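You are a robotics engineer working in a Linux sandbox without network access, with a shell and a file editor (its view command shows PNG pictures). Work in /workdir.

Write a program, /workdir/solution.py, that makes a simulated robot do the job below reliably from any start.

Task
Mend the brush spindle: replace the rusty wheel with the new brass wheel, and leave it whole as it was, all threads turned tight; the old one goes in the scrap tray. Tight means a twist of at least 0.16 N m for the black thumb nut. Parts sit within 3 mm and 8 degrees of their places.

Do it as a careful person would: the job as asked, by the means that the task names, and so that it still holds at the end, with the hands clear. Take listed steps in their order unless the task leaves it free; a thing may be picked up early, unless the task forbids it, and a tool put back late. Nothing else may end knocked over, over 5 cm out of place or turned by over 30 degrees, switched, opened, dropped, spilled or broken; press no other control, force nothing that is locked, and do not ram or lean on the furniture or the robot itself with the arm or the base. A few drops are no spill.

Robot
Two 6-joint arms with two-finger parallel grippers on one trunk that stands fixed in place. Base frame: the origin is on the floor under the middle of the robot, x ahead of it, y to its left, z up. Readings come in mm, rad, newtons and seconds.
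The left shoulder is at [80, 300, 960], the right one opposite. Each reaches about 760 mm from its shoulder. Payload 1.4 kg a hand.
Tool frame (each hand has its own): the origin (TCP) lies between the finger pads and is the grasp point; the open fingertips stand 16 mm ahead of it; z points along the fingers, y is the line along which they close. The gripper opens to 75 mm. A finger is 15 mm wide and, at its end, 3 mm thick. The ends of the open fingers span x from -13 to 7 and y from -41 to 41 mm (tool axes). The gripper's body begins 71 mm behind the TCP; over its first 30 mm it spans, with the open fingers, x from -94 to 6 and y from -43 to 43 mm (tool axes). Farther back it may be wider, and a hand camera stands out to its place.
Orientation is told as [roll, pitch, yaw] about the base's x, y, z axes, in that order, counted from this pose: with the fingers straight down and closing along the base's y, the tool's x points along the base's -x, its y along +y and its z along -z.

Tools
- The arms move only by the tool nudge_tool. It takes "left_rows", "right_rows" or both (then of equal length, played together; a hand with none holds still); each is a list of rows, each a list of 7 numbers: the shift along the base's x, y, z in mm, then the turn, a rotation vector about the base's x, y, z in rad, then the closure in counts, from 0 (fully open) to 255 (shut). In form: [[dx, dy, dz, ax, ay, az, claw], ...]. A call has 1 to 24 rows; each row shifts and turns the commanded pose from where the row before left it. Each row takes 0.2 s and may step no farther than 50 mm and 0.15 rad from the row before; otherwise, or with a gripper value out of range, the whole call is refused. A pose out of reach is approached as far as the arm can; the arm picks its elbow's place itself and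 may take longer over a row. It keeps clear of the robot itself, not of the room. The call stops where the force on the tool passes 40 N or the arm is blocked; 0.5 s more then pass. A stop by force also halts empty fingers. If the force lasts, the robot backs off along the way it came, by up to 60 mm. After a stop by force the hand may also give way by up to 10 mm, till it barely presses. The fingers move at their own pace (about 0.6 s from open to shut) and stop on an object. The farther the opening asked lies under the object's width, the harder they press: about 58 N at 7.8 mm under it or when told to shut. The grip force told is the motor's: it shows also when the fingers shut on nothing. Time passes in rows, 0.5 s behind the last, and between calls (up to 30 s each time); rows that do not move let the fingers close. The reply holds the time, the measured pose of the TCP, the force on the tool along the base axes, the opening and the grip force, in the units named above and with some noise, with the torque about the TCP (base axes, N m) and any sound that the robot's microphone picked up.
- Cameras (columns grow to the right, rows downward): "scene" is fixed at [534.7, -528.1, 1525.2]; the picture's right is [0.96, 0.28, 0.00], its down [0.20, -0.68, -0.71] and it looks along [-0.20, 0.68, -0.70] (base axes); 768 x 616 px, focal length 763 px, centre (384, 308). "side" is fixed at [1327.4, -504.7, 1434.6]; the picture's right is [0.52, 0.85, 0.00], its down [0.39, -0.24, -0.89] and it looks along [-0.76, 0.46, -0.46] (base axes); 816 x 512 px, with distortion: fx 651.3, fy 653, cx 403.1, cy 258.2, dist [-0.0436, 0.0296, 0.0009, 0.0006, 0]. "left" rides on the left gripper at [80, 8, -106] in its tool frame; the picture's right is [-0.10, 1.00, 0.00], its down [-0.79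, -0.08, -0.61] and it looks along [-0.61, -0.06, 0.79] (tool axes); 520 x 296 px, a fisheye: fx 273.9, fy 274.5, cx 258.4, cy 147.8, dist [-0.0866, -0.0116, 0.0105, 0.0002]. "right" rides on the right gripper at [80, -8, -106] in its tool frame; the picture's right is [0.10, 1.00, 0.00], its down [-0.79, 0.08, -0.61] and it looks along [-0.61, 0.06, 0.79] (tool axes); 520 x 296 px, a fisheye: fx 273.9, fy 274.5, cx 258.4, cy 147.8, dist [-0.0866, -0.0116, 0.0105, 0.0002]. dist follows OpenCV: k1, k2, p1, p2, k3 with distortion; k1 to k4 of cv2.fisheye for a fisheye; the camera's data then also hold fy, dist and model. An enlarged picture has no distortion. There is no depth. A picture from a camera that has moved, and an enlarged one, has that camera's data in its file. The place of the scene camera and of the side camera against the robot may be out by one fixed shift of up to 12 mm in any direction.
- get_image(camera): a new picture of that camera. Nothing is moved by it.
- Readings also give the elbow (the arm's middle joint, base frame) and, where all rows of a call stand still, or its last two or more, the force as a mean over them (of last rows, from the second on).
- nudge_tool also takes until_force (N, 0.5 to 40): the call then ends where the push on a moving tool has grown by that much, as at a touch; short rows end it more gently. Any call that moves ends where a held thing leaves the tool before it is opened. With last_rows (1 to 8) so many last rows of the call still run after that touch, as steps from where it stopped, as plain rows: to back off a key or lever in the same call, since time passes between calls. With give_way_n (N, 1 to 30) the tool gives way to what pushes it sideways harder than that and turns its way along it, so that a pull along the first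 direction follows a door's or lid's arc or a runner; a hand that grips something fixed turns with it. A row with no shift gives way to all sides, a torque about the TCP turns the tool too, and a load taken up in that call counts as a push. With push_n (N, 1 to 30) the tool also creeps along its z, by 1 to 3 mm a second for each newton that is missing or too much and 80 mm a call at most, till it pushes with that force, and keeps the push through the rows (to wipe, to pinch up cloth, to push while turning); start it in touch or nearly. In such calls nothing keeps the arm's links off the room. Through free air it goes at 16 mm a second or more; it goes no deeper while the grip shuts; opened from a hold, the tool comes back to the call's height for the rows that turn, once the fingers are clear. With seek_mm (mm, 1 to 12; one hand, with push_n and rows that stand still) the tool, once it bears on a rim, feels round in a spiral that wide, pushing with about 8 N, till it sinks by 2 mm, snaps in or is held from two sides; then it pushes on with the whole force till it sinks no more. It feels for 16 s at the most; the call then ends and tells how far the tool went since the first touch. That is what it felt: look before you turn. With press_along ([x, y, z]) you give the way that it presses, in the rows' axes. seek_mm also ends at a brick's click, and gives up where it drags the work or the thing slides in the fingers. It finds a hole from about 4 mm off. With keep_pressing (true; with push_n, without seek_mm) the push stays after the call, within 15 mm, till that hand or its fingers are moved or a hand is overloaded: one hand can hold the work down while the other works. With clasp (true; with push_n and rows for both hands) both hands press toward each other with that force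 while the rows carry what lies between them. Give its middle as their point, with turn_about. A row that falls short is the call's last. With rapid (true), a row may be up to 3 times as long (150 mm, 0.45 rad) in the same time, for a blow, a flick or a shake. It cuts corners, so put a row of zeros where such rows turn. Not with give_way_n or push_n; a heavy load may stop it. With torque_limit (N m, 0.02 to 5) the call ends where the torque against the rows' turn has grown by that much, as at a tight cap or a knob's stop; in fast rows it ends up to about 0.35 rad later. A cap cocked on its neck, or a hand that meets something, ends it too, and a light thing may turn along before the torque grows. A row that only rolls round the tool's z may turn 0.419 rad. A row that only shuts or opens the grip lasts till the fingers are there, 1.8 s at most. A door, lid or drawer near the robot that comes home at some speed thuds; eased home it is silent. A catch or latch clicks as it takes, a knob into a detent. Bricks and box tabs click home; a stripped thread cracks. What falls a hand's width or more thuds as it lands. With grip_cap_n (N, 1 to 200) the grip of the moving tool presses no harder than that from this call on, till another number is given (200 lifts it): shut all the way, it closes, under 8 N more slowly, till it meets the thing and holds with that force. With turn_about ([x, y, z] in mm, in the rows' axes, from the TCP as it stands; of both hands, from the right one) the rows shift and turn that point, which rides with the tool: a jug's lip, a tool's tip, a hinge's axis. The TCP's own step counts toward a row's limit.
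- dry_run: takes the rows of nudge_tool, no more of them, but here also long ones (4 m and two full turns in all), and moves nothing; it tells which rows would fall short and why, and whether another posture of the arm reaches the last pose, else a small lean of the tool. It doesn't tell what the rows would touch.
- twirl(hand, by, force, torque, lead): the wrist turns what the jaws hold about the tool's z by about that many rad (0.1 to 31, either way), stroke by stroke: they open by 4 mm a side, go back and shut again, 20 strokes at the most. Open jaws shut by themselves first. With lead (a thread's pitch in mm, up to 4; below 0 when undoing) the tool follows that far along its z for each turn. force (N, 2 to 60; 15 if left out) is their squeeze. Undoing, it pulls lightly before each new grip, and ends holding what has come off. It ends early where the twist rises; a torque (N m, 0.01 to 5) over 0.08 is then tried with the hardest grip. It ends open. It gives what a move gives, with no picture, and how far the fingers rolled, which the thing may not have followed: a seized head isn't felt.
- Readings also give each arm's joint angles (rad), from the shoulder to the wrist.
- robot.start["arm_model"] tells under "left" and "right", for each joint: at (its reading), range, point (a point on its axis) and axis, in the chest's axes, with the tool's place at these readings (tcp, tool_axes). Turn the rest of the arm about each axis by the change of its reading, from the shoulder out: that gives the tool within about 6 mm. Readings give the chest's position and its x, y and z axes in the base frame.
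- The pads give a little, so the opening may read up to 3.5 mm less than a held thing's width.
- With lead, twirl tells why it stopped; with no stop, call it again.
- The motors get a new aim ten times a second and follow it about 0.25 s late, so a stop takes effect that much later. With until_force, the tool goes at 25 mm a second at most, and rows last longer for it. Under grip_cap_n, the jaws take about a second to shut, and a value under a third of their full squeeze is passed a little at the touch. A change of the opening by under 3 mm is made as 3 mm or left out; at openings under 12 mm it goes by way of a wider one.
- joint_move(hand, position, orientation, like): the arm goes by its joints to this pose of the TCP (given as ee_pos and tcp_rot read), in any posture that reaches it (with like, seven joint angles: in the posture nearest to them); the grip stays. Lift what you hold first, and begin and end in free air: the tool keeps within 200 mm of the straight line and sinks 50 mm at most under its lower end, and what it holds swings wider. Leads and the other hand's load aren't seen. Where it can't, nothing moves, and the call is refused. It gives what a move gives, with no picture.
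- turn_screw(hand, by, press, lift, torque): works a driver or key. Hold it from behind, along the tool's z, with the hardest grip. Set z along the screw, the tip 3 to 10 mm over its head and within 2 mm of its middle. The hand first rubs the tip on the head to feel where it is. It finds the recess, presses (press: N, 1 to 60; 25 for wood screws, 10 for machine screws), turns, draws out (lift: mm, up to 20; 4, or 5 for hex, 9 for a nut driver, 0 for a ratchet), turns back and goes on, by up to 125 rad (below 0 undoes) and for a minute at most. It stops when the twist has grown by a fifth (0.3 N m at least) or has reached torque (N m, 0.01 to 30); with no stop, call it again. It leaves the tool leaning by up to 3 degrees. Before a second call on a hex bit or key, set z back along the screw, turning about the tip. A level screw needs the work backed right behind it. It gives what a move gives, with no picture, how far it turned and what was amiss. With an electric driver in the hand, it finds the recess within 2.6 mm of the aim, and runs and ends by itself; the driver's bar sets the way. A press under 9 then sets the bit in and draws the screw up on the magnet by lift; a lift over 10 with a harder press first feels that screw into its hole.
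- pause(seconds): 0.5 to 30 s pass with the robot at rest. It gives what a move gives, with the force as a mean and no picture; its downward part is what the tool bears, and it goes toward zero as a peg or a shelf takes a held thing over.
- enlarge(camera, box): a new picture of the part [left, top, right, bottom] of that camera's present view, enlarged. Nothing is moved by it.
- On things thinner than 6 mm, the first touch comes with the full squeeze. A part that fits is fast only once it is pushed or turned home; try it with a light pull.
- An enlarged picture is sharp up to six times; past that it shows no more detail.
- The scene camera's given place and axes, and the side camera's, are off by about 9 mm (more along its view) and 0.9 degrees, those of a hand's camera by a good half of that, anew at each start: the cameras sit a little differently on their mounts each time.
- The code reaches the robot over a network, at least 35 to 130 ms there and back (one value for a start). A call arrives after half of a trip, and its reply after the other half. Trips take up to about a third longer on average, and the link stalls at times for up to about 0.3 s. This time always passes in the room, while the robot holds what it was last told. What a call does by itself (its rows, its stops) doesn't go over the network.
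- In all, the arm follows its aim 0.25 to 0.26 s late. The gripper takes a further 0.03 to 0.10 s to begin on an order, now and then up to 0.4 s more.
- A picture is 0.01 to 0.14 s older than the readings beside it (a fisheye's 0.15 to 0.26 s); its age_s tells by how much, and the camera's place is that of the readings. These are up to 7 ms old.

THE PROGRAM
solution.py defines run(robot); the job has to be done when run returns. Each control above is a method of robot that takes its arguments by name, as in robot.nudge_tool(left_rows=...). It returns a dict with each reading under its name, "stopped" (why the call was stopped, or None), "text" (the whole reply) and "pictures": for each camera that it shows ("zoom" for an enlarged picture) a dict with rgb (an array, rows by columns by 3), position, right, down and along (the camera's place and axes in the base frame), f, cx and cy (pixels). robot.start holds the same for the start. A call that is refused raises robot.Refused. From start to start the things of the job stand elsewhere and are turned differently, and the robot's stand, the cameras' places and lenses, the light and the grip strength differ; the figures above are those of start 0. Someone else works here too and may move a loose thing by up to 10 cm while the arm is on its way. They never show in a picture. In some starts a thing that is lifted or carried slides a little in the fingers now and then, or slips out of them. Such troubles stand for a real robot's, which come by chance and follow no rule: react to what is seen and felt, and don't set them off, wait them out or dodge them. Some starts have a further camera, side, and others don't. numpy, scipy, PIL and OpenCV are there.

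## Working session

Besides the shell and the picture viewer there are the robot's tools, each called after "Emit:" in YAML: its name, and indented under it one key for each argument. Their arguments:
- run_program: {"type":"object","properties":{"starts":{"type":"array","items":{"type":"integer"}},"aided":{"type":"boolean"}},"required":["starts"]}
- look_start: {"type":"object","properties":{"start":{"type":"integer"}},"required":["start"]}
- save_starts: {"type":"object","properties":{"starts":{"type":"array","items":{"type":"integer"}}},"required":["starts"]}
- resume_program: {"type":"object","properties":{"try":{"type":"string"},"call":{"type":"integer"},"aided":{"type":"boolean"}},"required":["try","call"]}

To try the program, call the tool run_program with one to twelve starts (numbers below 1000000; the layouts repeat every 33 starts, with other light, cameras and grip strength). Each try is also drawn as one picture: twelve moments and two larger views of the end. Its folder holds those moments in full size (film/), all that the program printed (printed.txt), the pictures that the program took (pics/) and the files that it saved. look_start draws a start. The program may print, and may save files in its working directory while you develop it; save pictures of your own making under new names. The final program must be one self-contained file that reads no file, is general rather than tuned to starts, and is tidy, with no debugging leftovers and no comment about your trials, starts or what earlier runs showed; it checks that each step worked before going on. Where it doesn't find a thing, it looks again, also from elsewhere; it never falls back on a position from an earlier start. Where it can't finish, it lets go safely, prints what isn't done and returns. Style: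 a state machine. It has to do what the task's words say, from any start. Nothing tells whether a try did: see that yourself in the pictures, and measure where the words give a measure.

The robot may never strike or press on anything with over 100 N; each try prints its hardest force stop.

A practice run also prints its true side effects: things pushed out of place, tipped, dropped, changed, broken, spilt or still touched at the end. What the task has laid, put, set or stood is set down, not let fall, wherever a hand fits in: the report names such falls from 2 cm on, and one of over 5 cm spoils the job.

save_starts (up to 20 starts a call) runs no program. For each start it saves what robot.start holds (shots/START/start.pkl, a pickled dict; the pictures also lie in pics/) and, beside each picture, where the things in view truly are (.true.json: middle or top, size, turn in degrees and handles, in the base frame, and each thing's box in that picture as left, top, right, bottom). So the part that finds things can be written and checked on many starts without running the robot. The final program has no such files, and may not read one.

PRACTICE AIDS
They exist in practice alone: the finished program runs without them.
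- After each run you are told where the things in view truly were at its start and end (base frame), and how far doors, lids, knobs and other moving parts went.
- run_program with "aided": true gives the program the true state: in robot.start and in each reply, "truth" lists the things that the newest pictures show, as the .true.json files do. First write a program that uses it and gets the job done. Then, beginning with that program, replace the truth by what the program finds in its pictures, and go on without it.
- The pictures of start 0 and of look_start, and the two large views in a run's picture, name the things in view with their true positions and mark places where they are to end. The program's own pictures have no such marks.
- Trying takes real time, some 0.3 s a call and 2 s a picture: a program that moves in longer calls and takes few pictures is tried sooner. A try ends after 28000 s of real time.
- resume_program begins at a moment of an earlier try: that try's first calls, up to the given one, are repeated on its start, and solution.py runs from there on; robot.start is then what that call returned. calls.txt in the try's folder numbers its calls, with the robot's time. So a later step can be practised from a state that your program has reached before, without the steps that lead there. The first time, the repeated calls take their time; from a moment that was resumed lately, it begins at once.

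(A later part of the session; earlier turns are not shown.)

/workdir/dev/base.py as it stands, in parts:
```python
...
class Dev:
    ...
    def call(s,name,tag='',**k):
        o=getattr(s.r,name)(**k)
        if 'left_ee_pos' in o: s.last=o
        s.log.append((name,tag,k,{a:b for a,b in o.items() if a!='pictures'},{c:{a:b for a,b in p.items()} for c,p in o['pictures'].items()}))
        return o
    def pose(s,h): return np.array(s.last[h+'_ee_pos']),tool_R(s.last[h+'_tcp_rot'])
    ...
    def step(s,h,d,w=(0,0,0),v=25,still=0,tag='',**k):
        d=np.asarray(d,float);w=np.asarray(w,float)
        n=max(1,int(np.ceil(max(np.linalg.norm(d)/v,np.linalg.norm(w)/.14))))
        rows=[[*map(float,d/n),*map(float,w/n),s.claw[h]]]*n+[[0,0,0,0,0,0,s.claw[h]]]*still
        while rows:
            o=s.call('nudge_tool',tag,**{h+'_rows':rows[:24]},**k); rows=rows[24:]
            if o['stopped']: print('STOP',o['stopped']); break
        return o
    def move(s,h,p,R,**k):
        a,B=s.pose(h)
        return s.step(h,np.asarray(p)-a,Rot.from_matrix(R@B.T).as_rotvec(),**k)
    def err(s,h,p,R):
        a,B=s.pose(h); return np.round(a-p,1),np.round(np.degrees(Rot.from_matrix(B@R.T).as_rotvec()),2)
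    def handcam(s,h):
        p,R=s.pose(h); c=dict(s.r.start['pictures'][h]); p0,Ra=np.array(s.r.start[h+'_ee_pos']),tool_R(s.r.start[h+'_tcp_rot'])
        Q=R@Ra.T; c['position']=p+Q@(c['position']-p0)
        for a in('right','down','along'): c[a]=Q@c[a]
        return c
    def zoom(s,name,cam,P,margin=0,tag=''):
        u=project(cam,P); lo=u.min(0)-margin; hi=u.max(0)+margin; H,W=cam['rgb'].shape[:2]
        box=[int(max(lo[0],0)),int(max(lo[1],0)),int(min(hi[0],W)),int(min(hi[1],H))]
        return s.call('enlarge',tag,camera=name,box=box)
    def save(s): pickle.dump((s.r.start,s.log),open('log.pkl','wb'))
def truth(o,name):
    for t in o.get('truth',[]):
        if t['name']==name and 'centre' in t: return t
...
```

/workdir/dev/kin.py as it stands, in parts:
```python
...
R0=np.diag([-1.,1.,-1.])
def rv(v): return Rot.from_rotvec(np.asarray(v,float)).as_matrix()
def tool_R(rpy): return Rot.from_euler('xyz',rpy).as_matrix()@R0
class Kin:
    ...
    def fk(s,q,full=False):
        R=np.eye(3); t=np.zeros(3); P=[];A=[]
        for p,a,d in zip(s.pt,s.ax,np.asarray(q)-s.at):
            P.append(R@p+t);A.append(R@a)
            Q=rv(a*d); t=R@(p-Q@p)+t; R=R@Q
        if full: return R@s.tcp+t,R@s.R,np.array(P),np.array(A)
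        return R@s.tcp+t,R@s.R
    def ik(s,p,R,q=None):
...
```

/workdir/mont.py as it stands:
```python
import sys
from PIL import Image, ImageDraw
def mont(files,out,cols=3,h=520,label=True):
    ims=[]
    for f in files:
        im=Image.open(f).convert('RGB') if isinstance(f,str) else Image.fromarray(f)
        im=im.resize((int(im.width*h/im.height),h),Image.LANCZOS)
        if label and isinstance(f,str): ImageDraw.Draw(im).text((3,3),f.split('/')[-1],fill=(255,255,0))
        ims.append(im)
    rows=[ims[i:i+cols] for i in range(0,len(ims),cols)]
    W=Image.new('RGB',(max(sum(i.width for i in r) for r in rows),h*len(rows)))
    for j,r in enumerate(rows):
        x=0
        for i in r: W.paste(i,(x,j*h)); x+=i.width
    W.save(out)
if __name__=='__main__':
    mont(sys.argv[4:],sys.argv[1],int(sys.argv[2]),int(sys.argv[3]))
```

```bash
cd /workdir/dev; cat > fit1.py <<'E'
exec(open('kin.py').read())
import pickle
from scipy.optimize import least_squares
np.set_printoptions(precision=2,suppress=True,linewidth=170)
V=pickle.load(open('poses.pkl','rb'))
for W in(V[:20],V[20:]):
    K=Kin(W[0]['start'],'left'); Q=np.array([v['read']['left_joint angles'] for v in W])[:,K.idx]
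    p0,Ra=np.array(W[0]['read']['left_ee_pos']),tool_R(W[0]['read']['left_tcp_rot'])
    Xr=Ra.T@W[0]['cam'][0]; Xt=Ra.T@(W[0]['cam'][1]-p0); print('X',Xt)
    print('fk vs read',np.abs([K.fk(q)[0]-v['read']['left_ee_pos'] for q,v in zip(Q,W)]).max(0))
    dQ=np.sign(np.diff(np.vstack([K.at,Q]),axis=0))
    def grav(q):
        p,R,P,A=K.fk(q,True); ms=[(1.0,(P[1]+P[2])/2,1),(1.,(P[2]+P[3])/2,2),(.4,P[3],2),(.4,P[4],3),(.9,P[5]+R[:,2]*30,5)]
        return np.array([sum(m*np.cross(c-P[j],[0,0,-9.81e-3])@A[j] for m,c,l in ms if l>=j) for j in range(6)])
    Gs=np.array([grav(q) for q in Q])
    for mode in['off','off+he','off+he+base','off+he+grav','off+he+play','off+he+play+grav']:
        def f(x,pr=True):
            out=[]
            for q,v,s,g in zip(Q,W,dQ,Gs):
                qq=q+x[:6]
                if 'play' in mode: qq=qq+x[12:18]*s
                if 'grav' in mode: qq=qq+x[18:24]*g
                p,R=K.fk(qq); p=p+(v['read']['left_ee_pos']-K.fk(q)[0])
                Rc,tc=R@Xr,p+R@Xt
                if 'he' in mode: Rc,tc=R@rv(x[6:9])@Xr,p+R@(Xt+x[9:12])
                if 'base' in mode: Rc,tc=rv(x[24:27])@Rc,tc+np.cross(x[24:27],tc-[450,200,860])+x[27:30]
                lever=np.array([0,0,140.])
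                out.append(np.r_[v['t']+v['R']@lever-tc-Rc@lever,np.degrees(Rot.from_matrix(v['R']@Rc.T).as_rotvec())*3])
            out=np.array(out)
            return np.r_[out.ravel(),x*.3*np.r_[[30]*6,[100]*3,[.3]*3,[30]*12,[30]*3,[.1]*3]] if pr else out
        x=least_squares(f,np.zeros(30)).x; o=f(x,False)
        print(mode,'rms',o.std(0)/[1,1,1,3,3,3],'off',np.degrees(x[:6]),'he',np.degrees(x[6:9]),x[9:12],'play',np.degrees(x[12:18]),'g',np.degrees(x[18:24]))
        if mode=='off+he': print(np.c_[o/[1,1,1,3,3,3],dQ,Q[:,5]])
E
python3 fit1.py
```

```text
X [  79.07    8.27 -105.67]
fk vs read [0.56 0.4  0.77]
off rms [2.28 1.89 0.67 0.37 0.51 0.13] off [-1.93 -1.97  2.86 -2.62 -3.43  2.44] he [0. 0. 0.] [0. 0. 0.] play [0. 0. 0. 0. 0. 0.] g [0. 0. 0. 0. 0. 0.]
off+he rms [0.43 0.65 0.58 0.09 0.12 0.14] off [-1.6  -1.99  2.23 -1.78 -3.15  2.48] he [ 0.64 -0.28 -0.43] [-1.16  3.14  3.35] play [0. 0. 0. 0. 0. 0.] g [0. 0. 0. 0. 0. 0.]
[[ 0.75  0.7   0.04 -0.02 -0.14  0.07  1.    1.   -1.   -1.    1.    1.    0.23]
 [-0.65 -0.52 -0.85  0.03  0.04 -0.01  1.    1.   -1.    1.    1.    1.    0.67]
 [-0.49 -0.45 -0.49  0.09  0.19 -0.15 -1.   -1.    1.   -1.   -1.    1.    1.03]
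 [-0.56 -0.64 -1.   -0.11 -0.07 -0.15 -1.    1.   -1.    1.    1.    1.    1.35]
 [-0.13  0.17  0.21  0.06  0.02  0.14  1.   -1.    1.   -1.    1.    1.    1.88]
 [ 0.35  0.48  0.3  -0.09  0.05 -0.07 -1.    1.   -1.   -1.   -1.    1.    1.98]
 [ 0.5   0.46 -0.07 -0.13 -0.25  0.21  1.    1.   -1.    1.    1.   -1.    1.83]
 [-0.08 -0.42  1.01  0.02 -0.01 -0.13 -1.   -1.    1.   -1.   -1.   -1.    1.2 ]
 [ 0.5   0.51 -0.33  0.07 -0.13  0.23  1.    1.    1.   -1.   -1.   -1.    0.58]
 [ 0.64  0.1   0.19  0.02  0.   -0.14 -1.   -1.    1.   -1.   -1.   -1.   -0.15]
 [ 0.32  0.8   0.34 -0.01 -0.12  0.06  1.    1.   -1.    1.   -1.   -1.   -0.62]
 [-0.31 -0.18 -0.33 -0.14 -0.2   0.17  1.    1.   -1.    1.    1.   -1.   -0.95]
 [ 0.02 -0.57  1.04  0.01  0.02 -0.09 -1.   -1.    1.   -1.   -1.   -1.   -1.38]
 [-0.86 -0.66 -0.86 -0.09 -0.02 -0.13 -1.    1.   -1.    1.   -1.   -1.   -1.65]
 [-0.2  -0.08 -0.19  0.07  0.08 -0.07 -1.   -1.    1.   -1.   -1.    1.   -1.36]
 [-0.26  1.19 -0.33  0.14  0.2   0.02  1.    1.    1.   -1.   -1.    1.   -0.8 ]
 [-0.15  0.15  0.22  0.01 -0.02  0.12  1.   -1.    1.    1.    1.    1.   -0.26]
 [-0.13 -0.43 -0.06  0.09  0.02 -0.23 -1.    1.    1.   -1.   -1.    1.    0.23]
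 [-0.12 -1.29 -0.12 -0.24 -0.11 -0.06 -1.    1.   -1.   -1.    1.   -1.    0.19]
 [-0.01  1.16  1.05 -0.01  0.12  0.16  1.   -1.    1.   -1.   -1.    1.    0.2 ]]
off+he+base rms [0.26 0.62 0.24 0.09 0.09 0.13] off [-0.9   0.41 -0.07 -1.02 -3.24  3.37] he [ 0.63 -0.25 -0.5 ] [-1.27  3.09 -0.86] play [-0. -0.  0.  0. -0. -0.] g [-0. -0. -0. -0. -0. -0.]
off+he+grav rms [0.32 0.64 0.21 0.07 0.12 0.13] off [-1.62 -3.72  2.47 -1.32 -3.16  2.46] he [ 0.61 -0.3  -0.43] [-1.14  3.16  6.45] play [-0. -0.  0.  0. -0. -0.] g [-0.    0.17 -0.14  1.21  2.56  0.  ]
off+he+play rms [0.39 0.38 0.51 0.09 0.14 0.07] off [-1.61 -2.    2.21 -1.74 -3.17  2.48] he [ 0.65 -0.31 -0.42] [-1.17  3.05  3.49] play [-0.09  0.04  0.02  0.   -0.08 -0.03] g [0. 0. 0. 0. 0. 0.]
off+he+play+grav rms [0.32 0.38 0.23 0.08 0.11 0.07] off [-1.63 -3.96  2.56 -1.33 -3.17  2.46] he [ 0.62 -0.31 -0.42] [-1.16  3.06  6.26] play [-0.09 -0.01  0.02 -0.01 -0.06 -0.03] g [-0.    0.2  -0.15  1.02  2.3   0.  ]
X [  79.34    8.16 -105.89]
fk vs read [0.29 0.74 0.64]
off rms [2.85 4.04 0.6  0.16 0.24 0.15] off [-0.23  1.41 -1.17  0.25  0.2   1.56] he [0. 0. 0.] [0. 0. 0.] play [0. 0. 0. 0. 0. 0.] g [0. 0. 0. 0. 0. 0.]
off+he rms [0.6  0.91 0.31 0.08 0.09 0.16] off [-0.22  0.35 -0.44  0.54  0.34  1.43] he [ 0.28  0.11 -0.04] [-5.7  -1.74  4.76] play [0. 0. 0. 0. 0. 0.] g [0. 0. 0. 0. 0. 0.]
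[[ 1.24  0.9   0.18 -0.07 -0.24  0.07  1.    1.   -1.   -1.    1.    1.    0.34]
 [-0.4  -0.77 -0.31 -0.04 -0.   -0.1  -1.   -1.    1.   -1.    1.    1.    0.7 ]
 [-1.   -0.85  0.02  0.05  0.04 -0.22 -1.   -1.    1.   -1.   -1.    1.    1.02]
 [ 0.88  0.8   0.04  0.08 -0.12  0.07  1.    1.   -1.    1.   -1.    1.    1.5 ]
 [ 0.65  0.63 -0.05 -0.    0.06  0.13  1.   -1.    1.   -1.    1.    1.    1.91]
 [ 0.54 -1.48  0.38  0.13  0.06 -0.14 -1.    1.   -1.    1.   -1.    1.    1.99]
 [ 0.45  0.62  0.17  0.02  0.    0.11  1.   -1.    1.   -1.    1.   -1.    1.92]
 [-0.52 -0.98  0.09  0.03  0.05 -0.05 -1.   -1.    1.   -1.    1.   -1.    1.29]
 [ 0.36  1.23  0.1   0.08  0.09  0.11  1.    1.   -1.   -1.   -1.   -1.    0.61]
 [ 0.4   0.37 -1.02 -0.03  0.11  0.34  1.   -1.    1.    1.    1.   -1.    0.05]
 [-0.43 -1.06 -0.06  0.05  0.17 -0.2  -1.   -1.   -1.   -1.   -1.   -1.   -0.51]
 [ 0.51  0.36 -0.19  0.12 -0.08 -0.01  1.   -1.    1.    1.   -1.   -1.   -0.87]
 [ 0.37  0.71 -0.01 -0.1  -0.01  0.15  1.    1.   -1.    1.    1.   -1.   -1.27]
 [-0.34 -1.6   0.15 -0.18  0.05 -0.19 -1.    1.    1.   -1.    1.   -1.   -1.51]
 [-0.06  1.12 -0.16  0.05  0.11  0.17  1.   -1.    1.   -1.   -1.    1.   -1.14]
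 [-0.3  -0.54  0.47  0.09  0.08 -0.18 -1.    1.   -1.    1.   -1.    1.   -0.67]
 [ 0.68 -1.06  0.27  0.02 -0.06 -0.13 -1.    1.   -1.    1.   -1.    1.   -0.23]
 [-0.18  0.85  0.25 -0.1   0.1   0.11  0.   -1.    1.   -1.    1.    1.    0.27]
 [-1.08 -0.39 -0.19  0.04  0.07 -0.2  -1.   -1.    1.   -1.   -1.   -1.    0.26]
 [-0.09  0.55  0.27 -0.01  0.06  0.12  1.    1.   -1.    1.    1.    1.    0.33]]
off+he+base rms [0.38 0.78 0.38 0.08 0.09 0.16] off [-0.15 -0.57  1.41  0.11  0.48  1.25] he [ 0.3   0.07 -0.03] [-5.8  -1.67  4.91] play [-0. -0.  0.  0.  0. -0.] g [ 0.  0.  0. -0.  0. -0.]
off+he+grav rms [0.52 0.86 0.27 0.09 0.1  0.16] off [-0.22  0.73 -0.64  0.5   0.33  1.43] he [ 0.27  0.07 -0.04] [-5.75 -1.72  5.35] play [ 0.  0. -0. -0.  0.  0.] g [ 0.   -0.03  0.    1.14 -0.35  0.  ]
off+he+play rms [0.37 0.38 0.27 0.06 0.09 0.08] off [-0.2   0.39 -0.18  0.26  0.34  1.43] he [ 0.3   0.1  -0.05] [-5.62 -1.61  3.32] play [-0.13 -0.02  0.01 -0.02 -0.03 -0.  ] g [0. 0. 0. 0. 0. 0.]
off+he+play+grav rms [0.28 0.33 0.25 0.06 0.09 0.08] off [-0.2   0.37 -0.11  0.21  0.34  1.43] he [ 0.29  0.07 -0.05] [-5.67 -1.6   3.84] play [-0.13 -0.02  0.02 -0.01 -0.04  0.  ] g [-0.    0.   -0.04  1.   -0.34 -0.  ]
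```

```bash
cd /workdir/dev; cat > an1.py <<'E'
exec(open('kin.py').read())
import pickle,sys
np.set_printoptions(precision=2,suppress=True,linewidth=170)
for path in sys.argv[1:]:
    st,log=pickle.load(open(path,'rb')); K=Kin(st,'left')
    p,R=np.array(st['left_ee_pos']),tool_R(st['left_tcp_rot']); qp=K.at
    for n,tag,k,o,pics in log:
        if n=='nudge_tool' and 'left_rows' in k:
            for r in k['left_rows']: p=p+r[:3]; R=rv(r[3:6])@R
            q=np.array(o['left_joint angles'])[K.idx]; qc,e=K.ik(p,R,q)
            print('%5.1f'%o['t'],len(k['left_rows']),np.array(o['left_ee_pos'])-p,np.degrees(q-qc),np.round(np.degrees(q-qp)).astype(int),o['left_ft_force'],round(e,1)); qp=q
E
python3 an1.py ../runs/004_start2/log.pkl; python3 an1.py ../runs/004_start0/log.pkl | tail -14
```

```text
 17.7 14 [ 0.82 -1.19  0.83] [ 0.09 -0.32  0.31 -0.51 -0.01 -0.08] [ 13  48 -45   0   1  13] [-1.7, 0.5, -0.1] 0.0
 19.4 5 [ 0.   -1.66 -1.31] [ 0.21  0.86 -1.04  0.7  -0.   -0.09] [-3 -8  9 -3  0 20] [1.0, -0.5, 0.3] 0.0
 21.1 5 [-0.27  0.08  0.39] [ 0.06  0.58 -1.03  0.95  0.23 -0.25] [-4  0  3 -8 -2 19] [-0.8, 0.4, -1.0] 0.0
 23.0 6 [0.36 1.32 3.97] [-0.06 -0.16 -0.66  0.62  0.43 -0.08] [  4   9 -19  15  -4  27] [-2.0, 0.5, 0.4] 0.0
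 24.9 6 [ 0.1  -0.95 -1.27] [-0.01  0.19 -0.16 -0.06 -0.22 -0.24] [ 1 -3  5  0  8 23] [0.7, 0.0, -1.2] 0.0
 27.0 7 [-0.11 -1.51  2.84] [ 0.18  0.12 -0.92  0.67  0.21 -0.22] [-12  10 -10   1 -32   4] [-2.0, -0.4, 0.6] 0.0
 29.1 7 [-2.04  0.25 -2.37] [-0.06 -0.01  0.51  0.13 -0.24  0.48] [12 -8 10 -3 29 -4] [1.8, 0.4, 0.2] 0.0
 31.3 7 [-0.83 -1.35  0.29] [ 0.14  0.07 -0.07  0.14 -0.16  0.4 ] [  0  -3   4  -3   0 -36] [5.5, -1.7, 2.5] 0.0
 33.7 8 [-0.22  1.18  2.99] [-0.05 -0.46  0.18  0.06  0.37  0.34] [  1   6  -7  -4  -1 -39] [-0.3, -1.3, 1.4] 0.0
 35.8 7 [-0.76 -0.71 -1.56] [ 0.01  0.13  0.14 -0.07 -0.25  0.42] [  2  -4   9   3   3 -32] [7.5, -3.4, 1.0] 0.0
 37.7 6 [-2.47 -0.79 -0.97] [ 0.3  -0.35  0.86 -0.35  0.47  0.69] [ -3   0  -1  -3  -2 -32] [2.1, -0.5, 0.0] 0.0
 39.4 5 [-2.39  0.66 -2.88] [0.07 0.19 0.42 0.07 0.01 0.47] [  2  -4   4   0   0 -21] [-4.9, 1.9, -2.8] 0.0
 41.1 5 [-0.58 -1.02  0.47] [ 0.08 -0.16  0.18 -0.09 -0.1   0.46] [  0   0  -8   8   1 -23] [-0.6, 0.4, -0.3] 0.0
 43.0 6 [-0.89 -2.35  2.85] [ 0.25 -0.53  0.37 -0.19 -0.15  0.48] [ -2   3   7 -10   2 -14] [-0.7, 0.1, 0.8] 0.0
 44.8 5 [-1.77  1.07 -1.8 ] [0.07 0.24 0.1  0.28 0.08 0.03] [ 4 -1  2 -3  0 21] [-0.8, 0.5, -0.7] 0.0
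 46.8 6 [-0.06 -0.79  2.48] [ 0.28 -0.2  -0.17  0.16  0.4   0.12] [-2  4 -7  5 -2 27] [-4.1, 1.8, -0.6] 0.0
 48.7 6 [-0.07 -1.11  1.72] [ 0.38 -0.58  0.65 -0.49  0.49 -0.05] [-4  4 -9  7 -1 25] [-0.2, 0.5, 1.0] 0.0
 50.6 6 [-1.4  -0.72 -2.58] [ 0.08  0.41 -0.12  0.33 -0.1  -0.18] [ 0 -8 13 -8  1 29] [0.0, 0.7, -0.2] 0.0
 52.3 4 [-1.51 -0.88 -2.25] [ 0.21  0.17  0.3  -0.04  0.27  0.29] [-1 -8  9 -3 -2 -1] [1.1, -1.5, 0.2] 0.0
 54.0 5 [-1.28 -0.14  1.55] [ 0.03 -0.99  1.3  -0.81 -0.26 -0.08] [  5   9 -13   6   3   4] [-1.1, -0.8, 0.8] 0.0
 55.5 3 [-1.28 -0.14  1.55] [ 0.03 -0.99  1.3  -0.81 -0.26 -0.08] [0 0 0 0 0 0] [-1.3, 0.5, -0.3] 0.0
 57.0 3 [-1.28 -0.34  1.25] [ 0.03 -0.99  1.3  -0.81 -0.15 -0.08] [0 0 0 0 0 0] [-1.7, 0.7, -0.5] 0.0
 58.6 3 [-1.28 -0.24  1.35] [ 0.03 -0.99  1.3  -0.81 -0.15 -0.08] [0 0 0 0 0 0] [-0.1, 0.0, -0.5] 0.0
 60.1 3 [-1.28 -0.34  1.25] [ 0.03 -0.99  1.3  -0.81 -0.15 -0.08] [0 0 0 0 0 0] [-0.6, -0.2, -0.2] 0.0
 61.6 3 [-1.18 -0.14  1.25] [ 0.03 -0.99  1.3  -0.81 -0.15 -0.08] [0 0 0 0 0 0] [0.6, 0.3, -0.4] 0.0
 25.8 5 [ 0.38 -0.06  0.27] [-0.09 -0.01 -0.08  0.05 -0.24  0.17] [  4   3  -8   6   5 -19] [-0.9, 1.6, -1.4] 0.0
 27.7 6 [-0.66 -0.   -1.14] [ 0.15  0.13  0.2  -0.13  0.38  0.18] [ -1 -10  21 -20  -5 -25] [1.1, 0.3, 0.4] 0.0
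 30.0 6 [-0.73 -1.43  0.4 ] [ 0.26 -0.6   0.87 -0.67  0.16  0.22] [ -4  14 -32  27   0 -15] [-1.4, -0.2, -0.8] 0.0
 31.7 5 [ 0.29 -0.38 -0.85] [ 0.19  0.33 -0.28  0.18  0.21 -0.04] [ 0 -6 10 -5 -1 17] [0.8, -0.6, 1.0] 0.0
 33.6 6 [ 0.05 -0.09  1.22] [ 0.01 -0.16 -0.23  0.19  0.1  -0.03] [ 3  4  4 -9 -2 32] [0.3, -0.9, 2.2] 0.0
 35.5 6 [ 0.55 -0.37 -3.45] [-0.09  0.56  0.03 -0.22 -0.51 -0.42] [ 3 -6  3  2  5 31] [1.0, 0.7, 0.7] 0.0
 37.5 6 [0.26 0.15 1.96] [ 0.18 -0.17 -0.25  0.21  0.42 -0.4 ] [-1  1  3 -2 -3 28] [-0.1, 0.1, 0.8] 0.0
 39.2 5 [-2.07 -2.27  0.85] [ 0.22 -0.31  0.31  0.18 -0.35  0.16] [-3  3 -5  0  9 -2] [-1.4, 0.1, 0.2] 0.0
 40.7 4 [ 0.78  0.81 -1.69] [ 0.06  0.46 -0.25 -0.02  0.32 -0.22] [ 1 -9  9 -5 -3  0] [0.9, -0.5, 1.1] 0.0
 42.2 3 [ 0.68  0.81 -1.69] [ 0.06  0.46 -0.13 -0.02  0.32 -0.21] [0 0 0 0 0 0] [1.8, -1.3, 1.3] 0.0
 43.8 3 [ 0.68  0.81 -1.59] [-0.06  0.46 -0.25 -0.02  0.21 -0.21] [0 0 0 0 0 0] [0.4, -0.4, 0.0] 0.0
 45.3 3 [ 0.58  0.71 -1.79] [-0.06  0.46 -0.13 -0.02  0.09 -0.21] [0 0 0 0 0 0] [0.3, -0.3, 0.7] 0.0
 46.8 3 [ 0.48  0.71 -1.79] [-0.06  0.46 -0.13 -0.02  0.09 -0.21] [0 0 0 0 0 0] [0.3, -0.5, -0.1] 0.0
 48.3 3 [ 0.28  0.41 -1.19] [ 0.06  0.23 -0.02 -0.08  0.09 -0.22] [0 0 0 0 0 0] [1.2, -1.0, 0.9] 0.0
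```

```bash
cd /workdir/dev; cat > exp2.py <<'E'
def run(robot):
    D=Dev(robot); K=Kin(robot.start,'left'); np.set_printoptions(precision=2,suppress=True,linewidth=160)
    S=np.array(truth(robot.start,'green brush spindle')['centre'][:2])
    D.move('right',[300,-250,1000],R0)
    for j,yaw in enumerate([0.,1.2,-.4]):
        R=rv([0,0,yaw])@R0; p=np.array([380,330,830.])
        D.move('left',[380,330,950.],R); D.move('left',p,R,still=2)
        a,B=D.pose('left'); P=np.array([a+B@[x,y,z] for x in(-30,30) for y in(-50,50) for z in(-50,25)])
        D.zoom('side',robot.start['pictures']['side'],P,3,'fs')
        if j==0:
            for c in [0,100,200]:
                D.claw['left']=c; D.step('left',[0,0,0],still=2); w=D.last['left_opening']/2; a,B=D.pose('left')
                D.zoom('left',D.handcam('left'),np.array([a+B@[x,y,z] for x in(-12,12) for y in(-w-10,w+10) for z in(-10,22)]),6,'fing')
                if c==0:
                    for sg in(1,-1): D.zoom('left',D.handcam('left'),np.array([a+B@[x,y,z] for x in(-12,12) for y in(sg*w-10,sg*w+10) for z in(-10,22)]),6,'fing1')
            D.claw['left']=0
    R=rv([0,0,1.5])@R0; D.move('left',[380,330,950.],R); D.move('left',[*S,900.],R)
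    rng=np.random.default_rng(0)
    for mode in['int','int','int','int.5','int.5','dith','dith','dith']:
        p=np.r_[S,895.]+rng.uniform(-6,6,3); D.move('left',p,R); out=[]
        for i in range(7):
            e=D.err('left',p,R); out.append('%s%s'%e); a,B=D.pose('left'); d=p-a; w=Rot.from_matrix(R@B.T).as_rotvec()
            if mode=='int': D.step('left',d,w)
            elif mode=='int.5': D.step('left',d*.6,w*.6)
            else:
                q=D.q('left'); prev=np.zeros(6); rows=[]; a0,B0=K.fk(q)
                for k,amp in enumerate([1,-.85,.7,-.6,.5,-.4,.3,-.2,.1,0]):
                    a1,B1=K.fk(q+np.radians(.6)*amp*np.array([.5,1,-1,1,1,1])); x=np.r_[a1-a0+d,Rot.from_matrix(B1@B0.T).as_rotvec()+w]
                    rows.append([*map(float,x-prev),0]); prev=x
                D.call('nudge_tool',left_rows=rows)
                if i==2: out.append('%s%s'%D.err('left',p,R)); break
        print(mode,*out)
    D.save()
E
cat kin.py base.py exp2.py > ../solution.py
```

```text
(no output)
```

Emit:
run_program:
  starts: [2]
  aided: true

```text
start 2: the program ran to its end; ended at 85 s after 72 calls; force stops 0; side effects: none; picture: runs/005_start2/film.png
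truly, at the start (base frame, mm): brass wheel middle [322.0, 307.0, 756.0], turned -94.0 degrees; red scouring wheel middle [516.0, 156.0, 832.0], turned -45.0 degrees; silver clamp flange middle [516.0, 156.0, 845.0], turned -45.0 degrees; black thumb nut middle [516.0, 156.0, 860.0], turned -45.0 degrees; rusty wheel middle [516.0, 156.0, 818.0], turned -45.0 degrees; scrap tray top [605.0, -129.0, 744.0], turned -53.0 degrees; dark hardboard middle [435.0, 202.0, 744.0], turned -45.0 degrees; green brush spindle middle [516.0, 156.0, 804.0], turned -45.0 degrees; teal t-shirt middle [233.0, 605.0, 779.0], its own corners (two of the hem, then the upper outer ends) [[282.0, 595.0, 745.0], [228.0, 596.0, 745.0], [172.0, 706.0, 745.0], [238.0, 652.0, 745.0]], the middle of its top edge [226.0, 643.0, 802.0], 16% lying open; white wash basket middle [219.0, 608.0, 777.0], turned -45.0 degrees; scrap tray middle [605.0, -129.0, 751.0], turned -53.0 degrees; brush spindle leaflet middle [639.0, 455.0, 873.0], turned -34.0 degrees
truly, at the end (base frame, mm): brass wheel middle [322.0, 307.0, 756.0], turned -94.0 degrees; red scouring wheel middle [516.0, 156.0, 832.0], turned -45.0 degrees; silver clamp flange middle [516.0, 156.0, 845.0], turned -45.0 degrees; black thumb nut middle [516.0, 156.0, 860.0], turned -45.0 degrees; rusty wheel middle [516.0, 156.0, 818.0], turned -45.0 degrees; scrap tray top [605.0, -129.0, 744.0], turned -53.0 degrees; green brush spindle middle [516.0, 156.0, 804.0], turned -45.0 degrees; dark hardboard middle [435.0, 202.0, 744.0], turned -45.0 degrees; brush spindle leaflet middle [639.0, 455.0, 873.0], turned -34.0 degrees; scrap tray middle [605.0, -129.0, 751.0], turned -53.0 degrees; folded grey t-shirt middle [791.0, -5.0,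 771.0], turned -44.0 degrees; folded grey t-shirt middle [795.0, -12.0, 750.0], turned -46.0 degrees; funnel middle [509.0, -580.0, 872.0], turned -5.0 degrees
int [-0.7 -0.4  1.5][ 0.4  -0.03 -0.06] [-0.5  1.2 -1.6][0.29 0.04 0.23] [-0.7 -0.7 -0.8][ 0.18  0.1  -0.06] [0.8 1.3 1. ][ 0.11 -0.12  0.23] [-0.5  0.4 -0.8][0.01 0.17 0.06] [ 0.2 -0.1  1.2][0.   0.   0.06] [0.7 0.3 1. ][-0.01 -0.11  0.17]
int [-0.2 -1.3 -4.1][-0.1   0.24 -0.4 ] [-1.6  0.7 -0.3][-0.09  0.29 -0.06] [ 1.  -1.7  3.9][ 0.07 -0.58 -0.23] [0.4 0.3 1. ][-0.13 -0.22  0.17] [0.1 0.8 0.5][ 0.02  0.23 -0.  ] [ 0.1  0.9 -1.7][-0.1   0.24  0.06] [-1.3 -0.5 -3.5][ 0.02  0.34 -0.11]
int [-0.4  0.7  2.4][-0.13 -0.28 -0.06] [-0.5 -0.8  0.9][ 0.09 -0.29  0.23] [ 1.2 -0.4 -0.3][0.13 0.22 0.29] [ 0.6 -0.6 -3. ][ 0.02  0.23 -0.17] [-0.9  0.1 -4.2][ 0.02  0.29 -0.06] [1.1 0.3 2.9][ 0.08 -0.52 -0.06] [0.9 0.9 2.4][-0.13 -0.28  0.06]
int.5 [-0.5 -0.1  0.7][-0.11  0.01  0.06] [-1.3 -0.5 -0.2][0.01 0.11 0.06] [-1.3 -0.2 -0.3][0.01 0.17 0.06] [-1.3 -0.3 -0.2][0.01 0.11 0.06] [-0.3 -0.5 -0.7][0.01 0.11 0.06] [-0.3 -0.5 -0.6][0.01 0.11 0.06] [ 0.9 -0.4 -1.4][-0.02 -0.23  0.06]
int.5 [0.7 3.2 0.8][-0.02 -0.29 -0.06] [1.5 0.4 2.1][-0.01 -0.11 -0.11] [0.2 0.4 0.5][ 0.01  0.11 -0.17] [-0.2  0.8 -0.6][ 0.13  0.28 -0.17] [-1.5 -0.5 -2.3][0.15 0.56 0.23] [-0.6 -0.2 -2.3][0.03 0.4  0.34] [-0.2  0.1 -0.9][0.01 0.17 0.06]
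dith [-0.8  0.3 -0.9][ 0.01  0.17 -0.11] [-0.4 -0.9  0.1][ 0.1  -0.18 -0.23] [-0.1 -0.4  1.7][-0.18 -0.16 -0.11] [1.2 1.  1.4][ 0.11 -0.12  0.17]
dith [0.4 2.4 3.3][ 0.09 -0.41  0.23] [-2.  -2.6 -3.1][-0.08  0.47 -0.23] [1.5 0.4 1.5][-0.02 -0.29  0.17] [-1.2 -1.1 -4.4][-0.07  0.58 -0.06]
dith [ 0.  -1.2 -2.1][ 0.13  0.22 -0.17] [-0.1  2.1  3.5][-0.04 -0.63  0.17] [0.5 0.2 1.7][-0.11  0.01  0.17] [-0.1  0.6 -0.2][-0.11  0.07  0.06]
```

```bash
cd /workdir/runs/005_start2/pics; python3 /workdir/mont.py /tmp/m.png 4 480 *zoom.png
```

```text
(no output)
```

View /tmp/m.png

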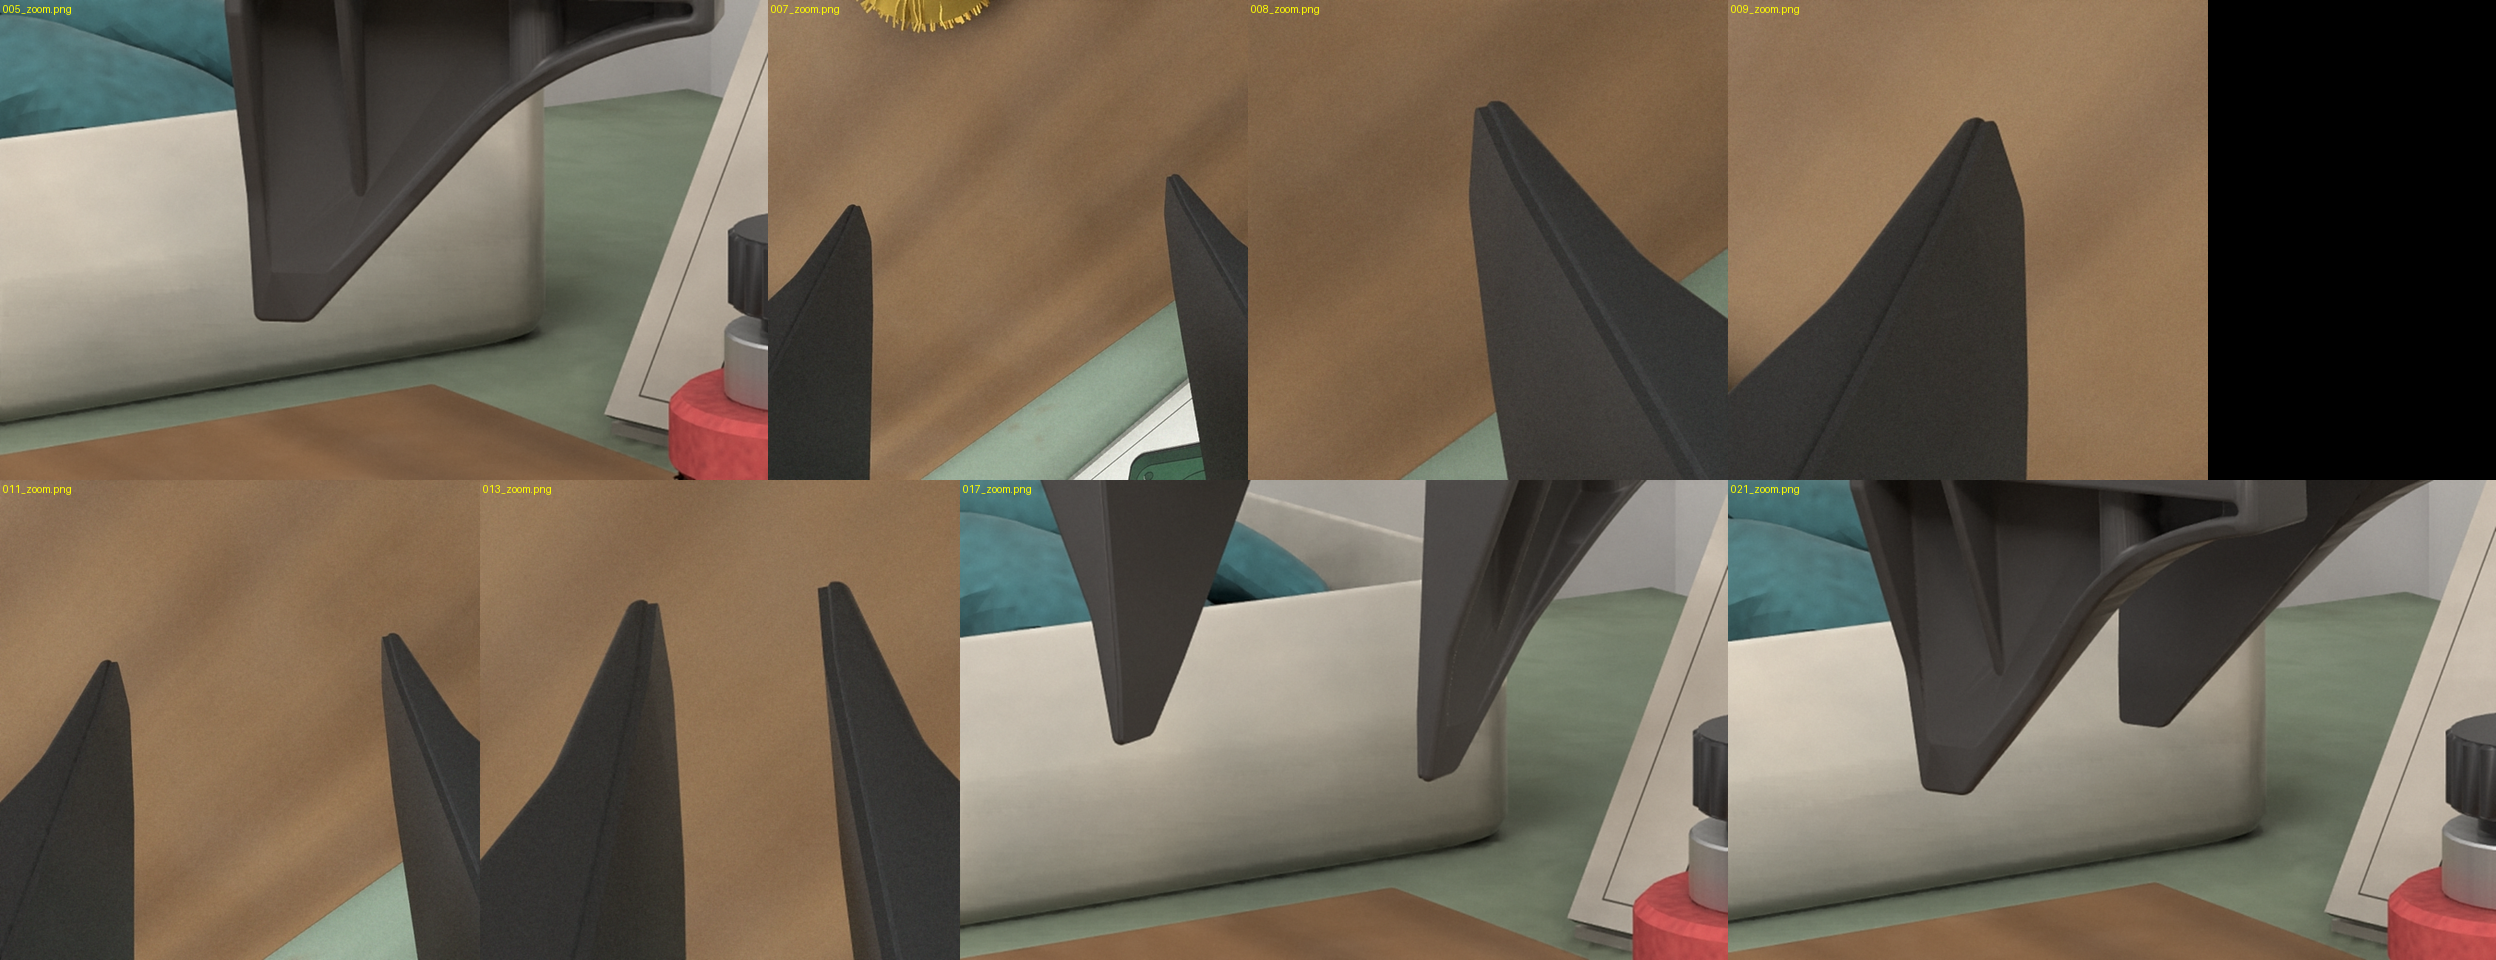

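```bash
cd /workdir/dev; cat > an2.py <<'E'
exec(open('kin.py').read())
import pickle,sys
np.set_printoptions(precision=2,suppress=True,linewidth=190,formatter={'float':lambda x:'%5.2f'%x})
st,log=pickle.load(open(sys.argv[1],'rb')); K=Kin(st,'left')
p,R=np.array(st['left_ee_pos']),tool_R(st['left_tcp_rot']); qp=qcp=K.at
for n,tag,k,o,pics in log:
    if n=='nudge_tool' and 'left_rows' in k:
        for r in k['left_rows']: p=p+r[:3]; R=rv(r[3:6])@R
        q=np.array(o['left_joint angles'])[K.idx]; qc,e=K.ik(p,R,q)
        if float(sys.argv[2])<o['t']<float(sys.argv[3]): print('%5.1f'%o['t'],len(k['left_rows']),'dcmd',np.degrees(qc-qcp),'dq',np.degrees(q-qp),'q-c',np.degrees(q-qc),np.array(o['left_ee_pos'])-p)
        qp=q; qcp=qc
E
python3 an2.py ../runs/005_start2/log.pkl 37 72
```

```text
 37.4 1 dcmd [ 0.08  0.26 -0.24  0.22  0.08 -0.09] dq [ 0.00  0.29 -0.52  0.40  0.11 -0.17] q-c [ 0.05 -0.17 -0.44  0.29  0.06 -0.11] [ 0.36 -0.20  3.10]
 38.2 1 dcmd [ 0.12 -0.27  0.60 -0.55  0.03  0.12] dq [-0.11  0.00  0.52 -0.40 -0.11  0.00] q-c [-0.18  0.10 -0.52  0.44 -0.09 -0.23] [ 0.46  0.75  1.45]
 39.0 1 dcmd [ 0.17 -0.24  0.03  0.00  0.14  0.11] dq [ 0.29 -0.06  0.57 -0.40  0.11  0.11] q-c [-0.06  0.28  0.03  0.04 -0.12 -0.22] [-0.84  0.29 -2.00]
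 39.8 1 dcmd [-0.07 -0.11 -0.59  0.36  0.05  0.04] dq [-0.11  0.00 -1.26  0.92  0.00 -0.11] q-c [-0.11  0.39 -0.65  0.60 -0.16 -0.38] [ 0.27  0.13  0.54]
 40.6 1 dcmd [-0.02  2.13 -2.20  0.26  0.09  0.15] dq [-0.06  1.49 -1.72 -0.11  0.00  0.00] q-c [-0.15 -0.25 -0.17  0.23 -0.26 -0.54] [-0.11  0.87  2.92]
 41.4 1 dcmd [ 0.11  0.57 -0.50  0.23  0.07  0.16] dq [ 0.17  0.17  0.00  0.00  0.11  0.52] q-c [-0.08 -0.65  0.34 -0.00 -0.22 -0.18] [-0.59  0.12  3.80]
 42.3 1 dcmd [-0.16  0.53 -0.73  0.47 -0.15 -0.39] dq [-0.11  1.03 -1.60  0.97  0.00 -0.11] q-c [-0.04 -0.15 -0.54  0.51 -0.06  0.09] [ 0.63 -0.24  3.47]
 43.1 1 dcmd [-0.04 -0.68  1.17 -0.73 -0.08 -0.33] dq [ 0.00  0.00  0.80 -0.69 -0.11 -0.40] q-c [ 0.01  0.54 -0.90  0.55 -0.10  0.02] [ 1.25 -0.79  0.45]
 43.9 1 dcmd [-0.04 -0.59  0.37 -0.00  0.03  0.13] dq [-0.06 -0.34  0.69 -0.40  0.00  0.00] q-c [-0.02  0.78 -0.58  0.15 -0.13 -0.11] [ 0.37 -0.64 -3.78]
 44.7 1 dcmd [ 0.01 -0.11 -0.77  0.59  0.04  0.07] dq [ 0.00 -0.46 -0.80  0.52  0.11  0.11] q-c [-0.02  0.43 -0.62  0.07 -0.05 -0.07] [ 1.49 -0.30 -0.90]
 45.5 1 dcmd [ 0.01  0.32  0.10  0.07 -0.18  0.06] dq [-0.11  0.06 -0.11  0.11 -0.23 -0.11] q-c [-0.14  0.17 -0.83  0.11 -0.10 -0.25] [ 2.41  0.65  1.48]
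 46.3 1 dcmd [ 0.16  0.19  0.17 -0.07  0.07  0.10] dq [ 0.17  0.40 -0.40  0.46  0.11  0.00] q-c [-0.13  0.37 -1.40  0.64 -0.06 -0.35] [ 2.43  0.59  2.75]
 47.1 1 dcmd [-0.22  1.04 -0.09 -1.06  0.02 -0.17] dq [-0.17  0.80  0.34 -1.20  0.00  0.00] q-c [-0.08  0.14 -0.97  0.49 -0.07 -0.18] [ 1.91  0.50  3.42]
 47.9 1 dcmd [ 0.01  0.12 -0.14  0.03  0.07 -0.02] dq [ 0.00 -0.06  0.17  0.00  0.00  0.00] q-c [-0.09 -0.04 -0.66  0.47 -0.14 -0.16] [ 0.79  0.05  2.92]
 48.7 1 dcmd [-0.05  0.15 -0.30  0.08  0.01 -0.09] dq [ 0.00  0.06  0.00  0.00  0.00  0.00] q-c [-0.04 -0.13 -0.36  0.39 -0.15 -0.07] [ 0.00  0.06  2.68]
 49.5 1 dcmd [-0.03  0.11 -0.25  0.03  0.01 -0.06] dq [ 0.00  0.00  0.00  0.00  0.00  0.00] q-c [-0.01 -0.24 -0.11  0.35 -0.17 -0.01] [-0.79 -0.16  2.58]
 50.4 1 dcmd [-0.04  0.16 -0.32  0.09  0.01 -0.07] dq [ 0.00  0.23 -0.40  0.00  0.00  0.00] q-c [ 0.02 -0.17 -0.19  0.26 -0.18  0.06] [-0.58 -0.53  1.94]
 51.1 1 dcmd [-0.04 -0.04 -0.02 -0.00  0.01 -0.07] dq [ 0.00  0.00  0.00  0.00  0.00  0.00] q-c [ 0.06 -0.13 -0.17  0.26 -0.19  0.13] [-0.78 -0.83  1.60]
 52.0 1 dcmd [-0.04 -0.05 -0.00 -0.02  0.01 -0.07] dq [ 0.00  0.00  0.29 -0.46  0.11  0.00] q-c [ 0.10 -0.08  0.12 -0.17 -0.08  0.20] [ 0.23 -1.02  0.42]
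 52.8 1 dcmd [-0.02  0.01 -0.21  0.34 -0.02 -0.06] dq [-0.11  0.11 -0.29  0.29 -0.11 -0.11] q-c [ 0.00  0.02  0.04 -0.23 -0.18  0.14] [ 0.76 -1.05  0.06]
 53.5 1 dcmd [ 1.12  0.44 -2.98  2.77 -0.04  1.18] dq [ 0.80 -0.11 -2.18  2.12  0.00  0.69] q-c [-0.31 -0.53  0.85 -0.88 -0.14 -0.35] [ 1.47  2.14  0.91]
 54.4 1 dcmd [ 0.23  0.24 -0.33  0.25 -0.03  0.26] dq [ 0.29  0.80 -1.72  1.09  0.00  0.23] q-c [-0.25  0.03 -0.54 -0.05 -0.11 -0.38] [ 2.70  1.26  2.71]
 55.1 1 dcmd [ 0.05 -0.23  0.71 -0.41 -0.01  0.12] dq [ 0.00 -0.11  0.40 -0.11  0.00  0.00] q-c [-0.30  0.14 -0.85  0.25 -0.10 -0.50] [ 2.30  1.50  2.40]
 55.9 1 dcmd [ 0.04 -0.16  0.36 -0.27  0.01  0.14] dq [ 0.00  0.11  0.11  0.00  0.00  0.00] q-c [-0.34  0.41 -1.09  0.52 -0.11 -0.64] [ 2.03  2.14  1.63]
 56.8 1 dcmd [ 0.04 -0.21  0.32 -0.29 -0.04  0.14] dq [ 0.23 -0.11  0.52 -0.17  0.00  0.57] q-c [-0.15  0.51 -0.90  0.63 -0.07 -0.21] [ 0.62  1.32 -0.41]
 57.5 1 dcmd [-0.07 -0.18  0.04 -0.20 -0.01 -0.20] dq [-0.11 -0.11  0.17 -0.34  0.00  0.00] q-c [-0.20  0.58 -0.76  0.49 -0.06 -0.00] [ 0.62  1.31 -1.76]
 58.4 1 dcmd [-0.01 -0.17 -0.00 -0.07  0.04 -0.22] dq [-0.11  0.00 -0.17  0.11  0.00 -0.40] q-c [-0.30  0.75 -0.93  0.67 -0.09 -0.18] [ 0.67  1.49 -1.71]
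 59.2 1 dcmd [ 0.01 -0.09  0.05 -0.06  0.02 -0.03] dq [ 0.11  0.00 -0.52  0.11  0.00  0.00] q-c [-0.20  0.84 -1.49  0.84 -0.11 -0.16] [ 1.96  0.85 -0.43]
 60.0 1 dcmd [-1.02 -3.41  6.79 -3.15 -0.04 -1.08] dq [-0.97 -3.55  7.39 -3.44  0.00 -1.09] q-c [-0.15  0.70 -0.89  0.56 -0.07 -0.17] [ 1.15  1.19 -1.32]
 62.6 10 dcmd [ 0.03  0.01 -0.23  0.04  0.02  0.14] dq [ 0.06 -0.23  0.11 -0.29  0.11  0.00] q-c [-0.12  0.46 -0.55  0.23  0.02 -0.31] [ 0.74  0.33 -1.22]
 65.2 10 dcmd [-0.16  0.22 -0.34  0.28 -0.14  0.07] dq [-0.06  0.00 -0.29  0.23 -0.23  0.00] q-c [-0.02  0.24 -0.50  0.18 -0.07 -0.38] [ 0.63 -0.02  0.48]
 67.8 10 dcmd [ 0.01  0.24 -0.07  0.02  0.15  0.12] dq [-0.11  0.40 -0.63  0.46  0.29  0.23] q-c [-0.14  0.40 -1.05  0.62  0.07 -0.27] [ 1.83  1.02  1.88]
 68.6 1 dcmd [ 0.70  0.75  0.42 -1.07 -0.13  0.53] dq [ 0.40  0.11  0.80 -1.15  0.00  0.46] q-c [-0.44 -0.23 -0.67  0.54  0.20 -0.35] [ 2.23  3.45  5.14]
 71.2 10 dcmd [ 0.24  0.63 -0.36  0.11 -0.17  0.00] dq [ 0.57  0.92 -0.11  0.00 -0.40  0.00] q-c [-0.11  0.05 -0.43  0.43 -0.03 -0.35] [ 0.23  0.87  2.00]
```

```bash
cd /workdir/dev; cat > exp3.py <<'E'
def run(robot):
    D=Dev(robot); K=Kin(robot.start,'left'); np.set_printoptions(precision=1,suppress=True,linewidth=160)
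    S=np.array(truth(robot.start,'green brush spindle')['centre'][:2])
    D.move('right',[300,-250,1000],R0)
    R=rv([0,0,1.5])@R0; D.move('left',[380,330,950.],R); D.move('left',[*S,895.],R)
    for kind in['pause','zero']:
      for d in[[0,0,10],[0,0,-10],[-8,0,0],[8,0,0],[0,0,3],[0,0,-3],[0,5,0],[0,-5,0]]:
        D.step('left',d,tag='step')
        for i in range(6):
            if kind=='pause': D.call('pause','pause',seconds=.5 if i<4 else 3)
            else: D.step('left',[0,0,0],tag='zero',still=0 if i<4 else 12)
    for ax in[2,0,1]:
        for sg in [1]*10+[-1]*20+[1]*10: D.step('left',np.eye(3)[ax]*.5*sg,tag='ramp%d'%ax)
    D.save()
E
cat kin.py base.py exp3.py > ../solution.py
cat > an3.py <<'E'
exec(open('kin.py').read())
import pickle,sys
import matplotlib; 
E
python3 -c "import matplotlib; print(matplotlib.__version__)"
```

```text
Traceback (most recent call last):
  File "<string>", line 1, in <module>
    import matplotlib; print(matplotlib.__version__)
    ^^^^^^^^^^^^^^^^^
ModuleNotFoundError: No module named 'matplotlib'
```

Emit:
run_program:
  starts: [2]
  aided: true

```text
start 2: the program ran to its end; ended at 288 s after 235 calls; force stops 0; side effects: none; picture: runs/006_start2/film.png
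truly, at the start (base frame, mm): brass wheel middle [322.0, 307.0, 756.0], turned -94.0 degrees; red scouring wheel middle [516.0, 156.0, 832.0], turned -45.0 degrees; silver clamp flange middle [516.0, 156.0, 845.0], turned -45.0 degrees; black thumb nut middle [516.0, 156.0, 860.0], turned -45.0 degrees; rusty wheel middle [516.0, 156.0, 818.0], turned -45.0 degrees; scrap tray top [605.0, -129.0, 744.0], turned -53.0 degrees; dark hardboard middle [435.0, 202.0, 744.0], turned -45.0 degrees; green brush spindle middle [516.0, 156.0, 804.0], turned -45.0 degrees; teal t-shirt middle [233.0, 605.0, 779.0], its own corners (two of the hem, then the upper outer ends) [[282.0, 595.0, 745.0], [228.0, 596.0, 745.0], [172.0, 706.0, 745.0], [238.0, 652.0, 745.0]], the middle of its top edge [226.0, 643.0, 802.0], 16% lying open; white wash basket middle [219.0, 608.0, 777.0], turned -45.0 degrees; scrap tray middle [605.0, -129.0, 751.0], turned -53.0 degrees; brush spindle leaflet middle [639.0, 455.0, 873.0], turned -34.0 degrees
truly, at the end (base frame, mm): brass wheel middle [322.0, 307.0, 756.0], turned -94.0 degrees; red scouring wheel middle [516.0, 156.0, 832.0], turned -45.0 degrees; silver clamp flange middle [516.0, 156.0, 845.0], turned -45.0 degrees; black thumb nut middle [516.0, 156.0, 860.0], turned -45.0 degrees; rusty wheel middle [516.0, 156.0, 818.0], turned -45.0 degrees; scrap tray top [605.0, -129.0, 744.0], turned -53.0 degrees; green brush spindle middle [516.0, 156.0, 804.0], turned -45.0 degrees; dark hardboard middle [435.0, 202.0, 744.0], turned -45.0 degrees; brush spindle leaflet middle [639.0, 455.0, 873.0], turned -34.0 degrees; scrap tray middle [605.0, -129.0, 751.0], turned -53.0 degrees; folded grey t-shirt middle [791.0, -5.0,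 771.0], turned -44.0 degrees; folded grey t-shirt middle [795.0, -12.0, 750.0], turned -46.0 degrees; funnel middle [509.0, -580.0, 872.0], turned -5.0 degrees
```

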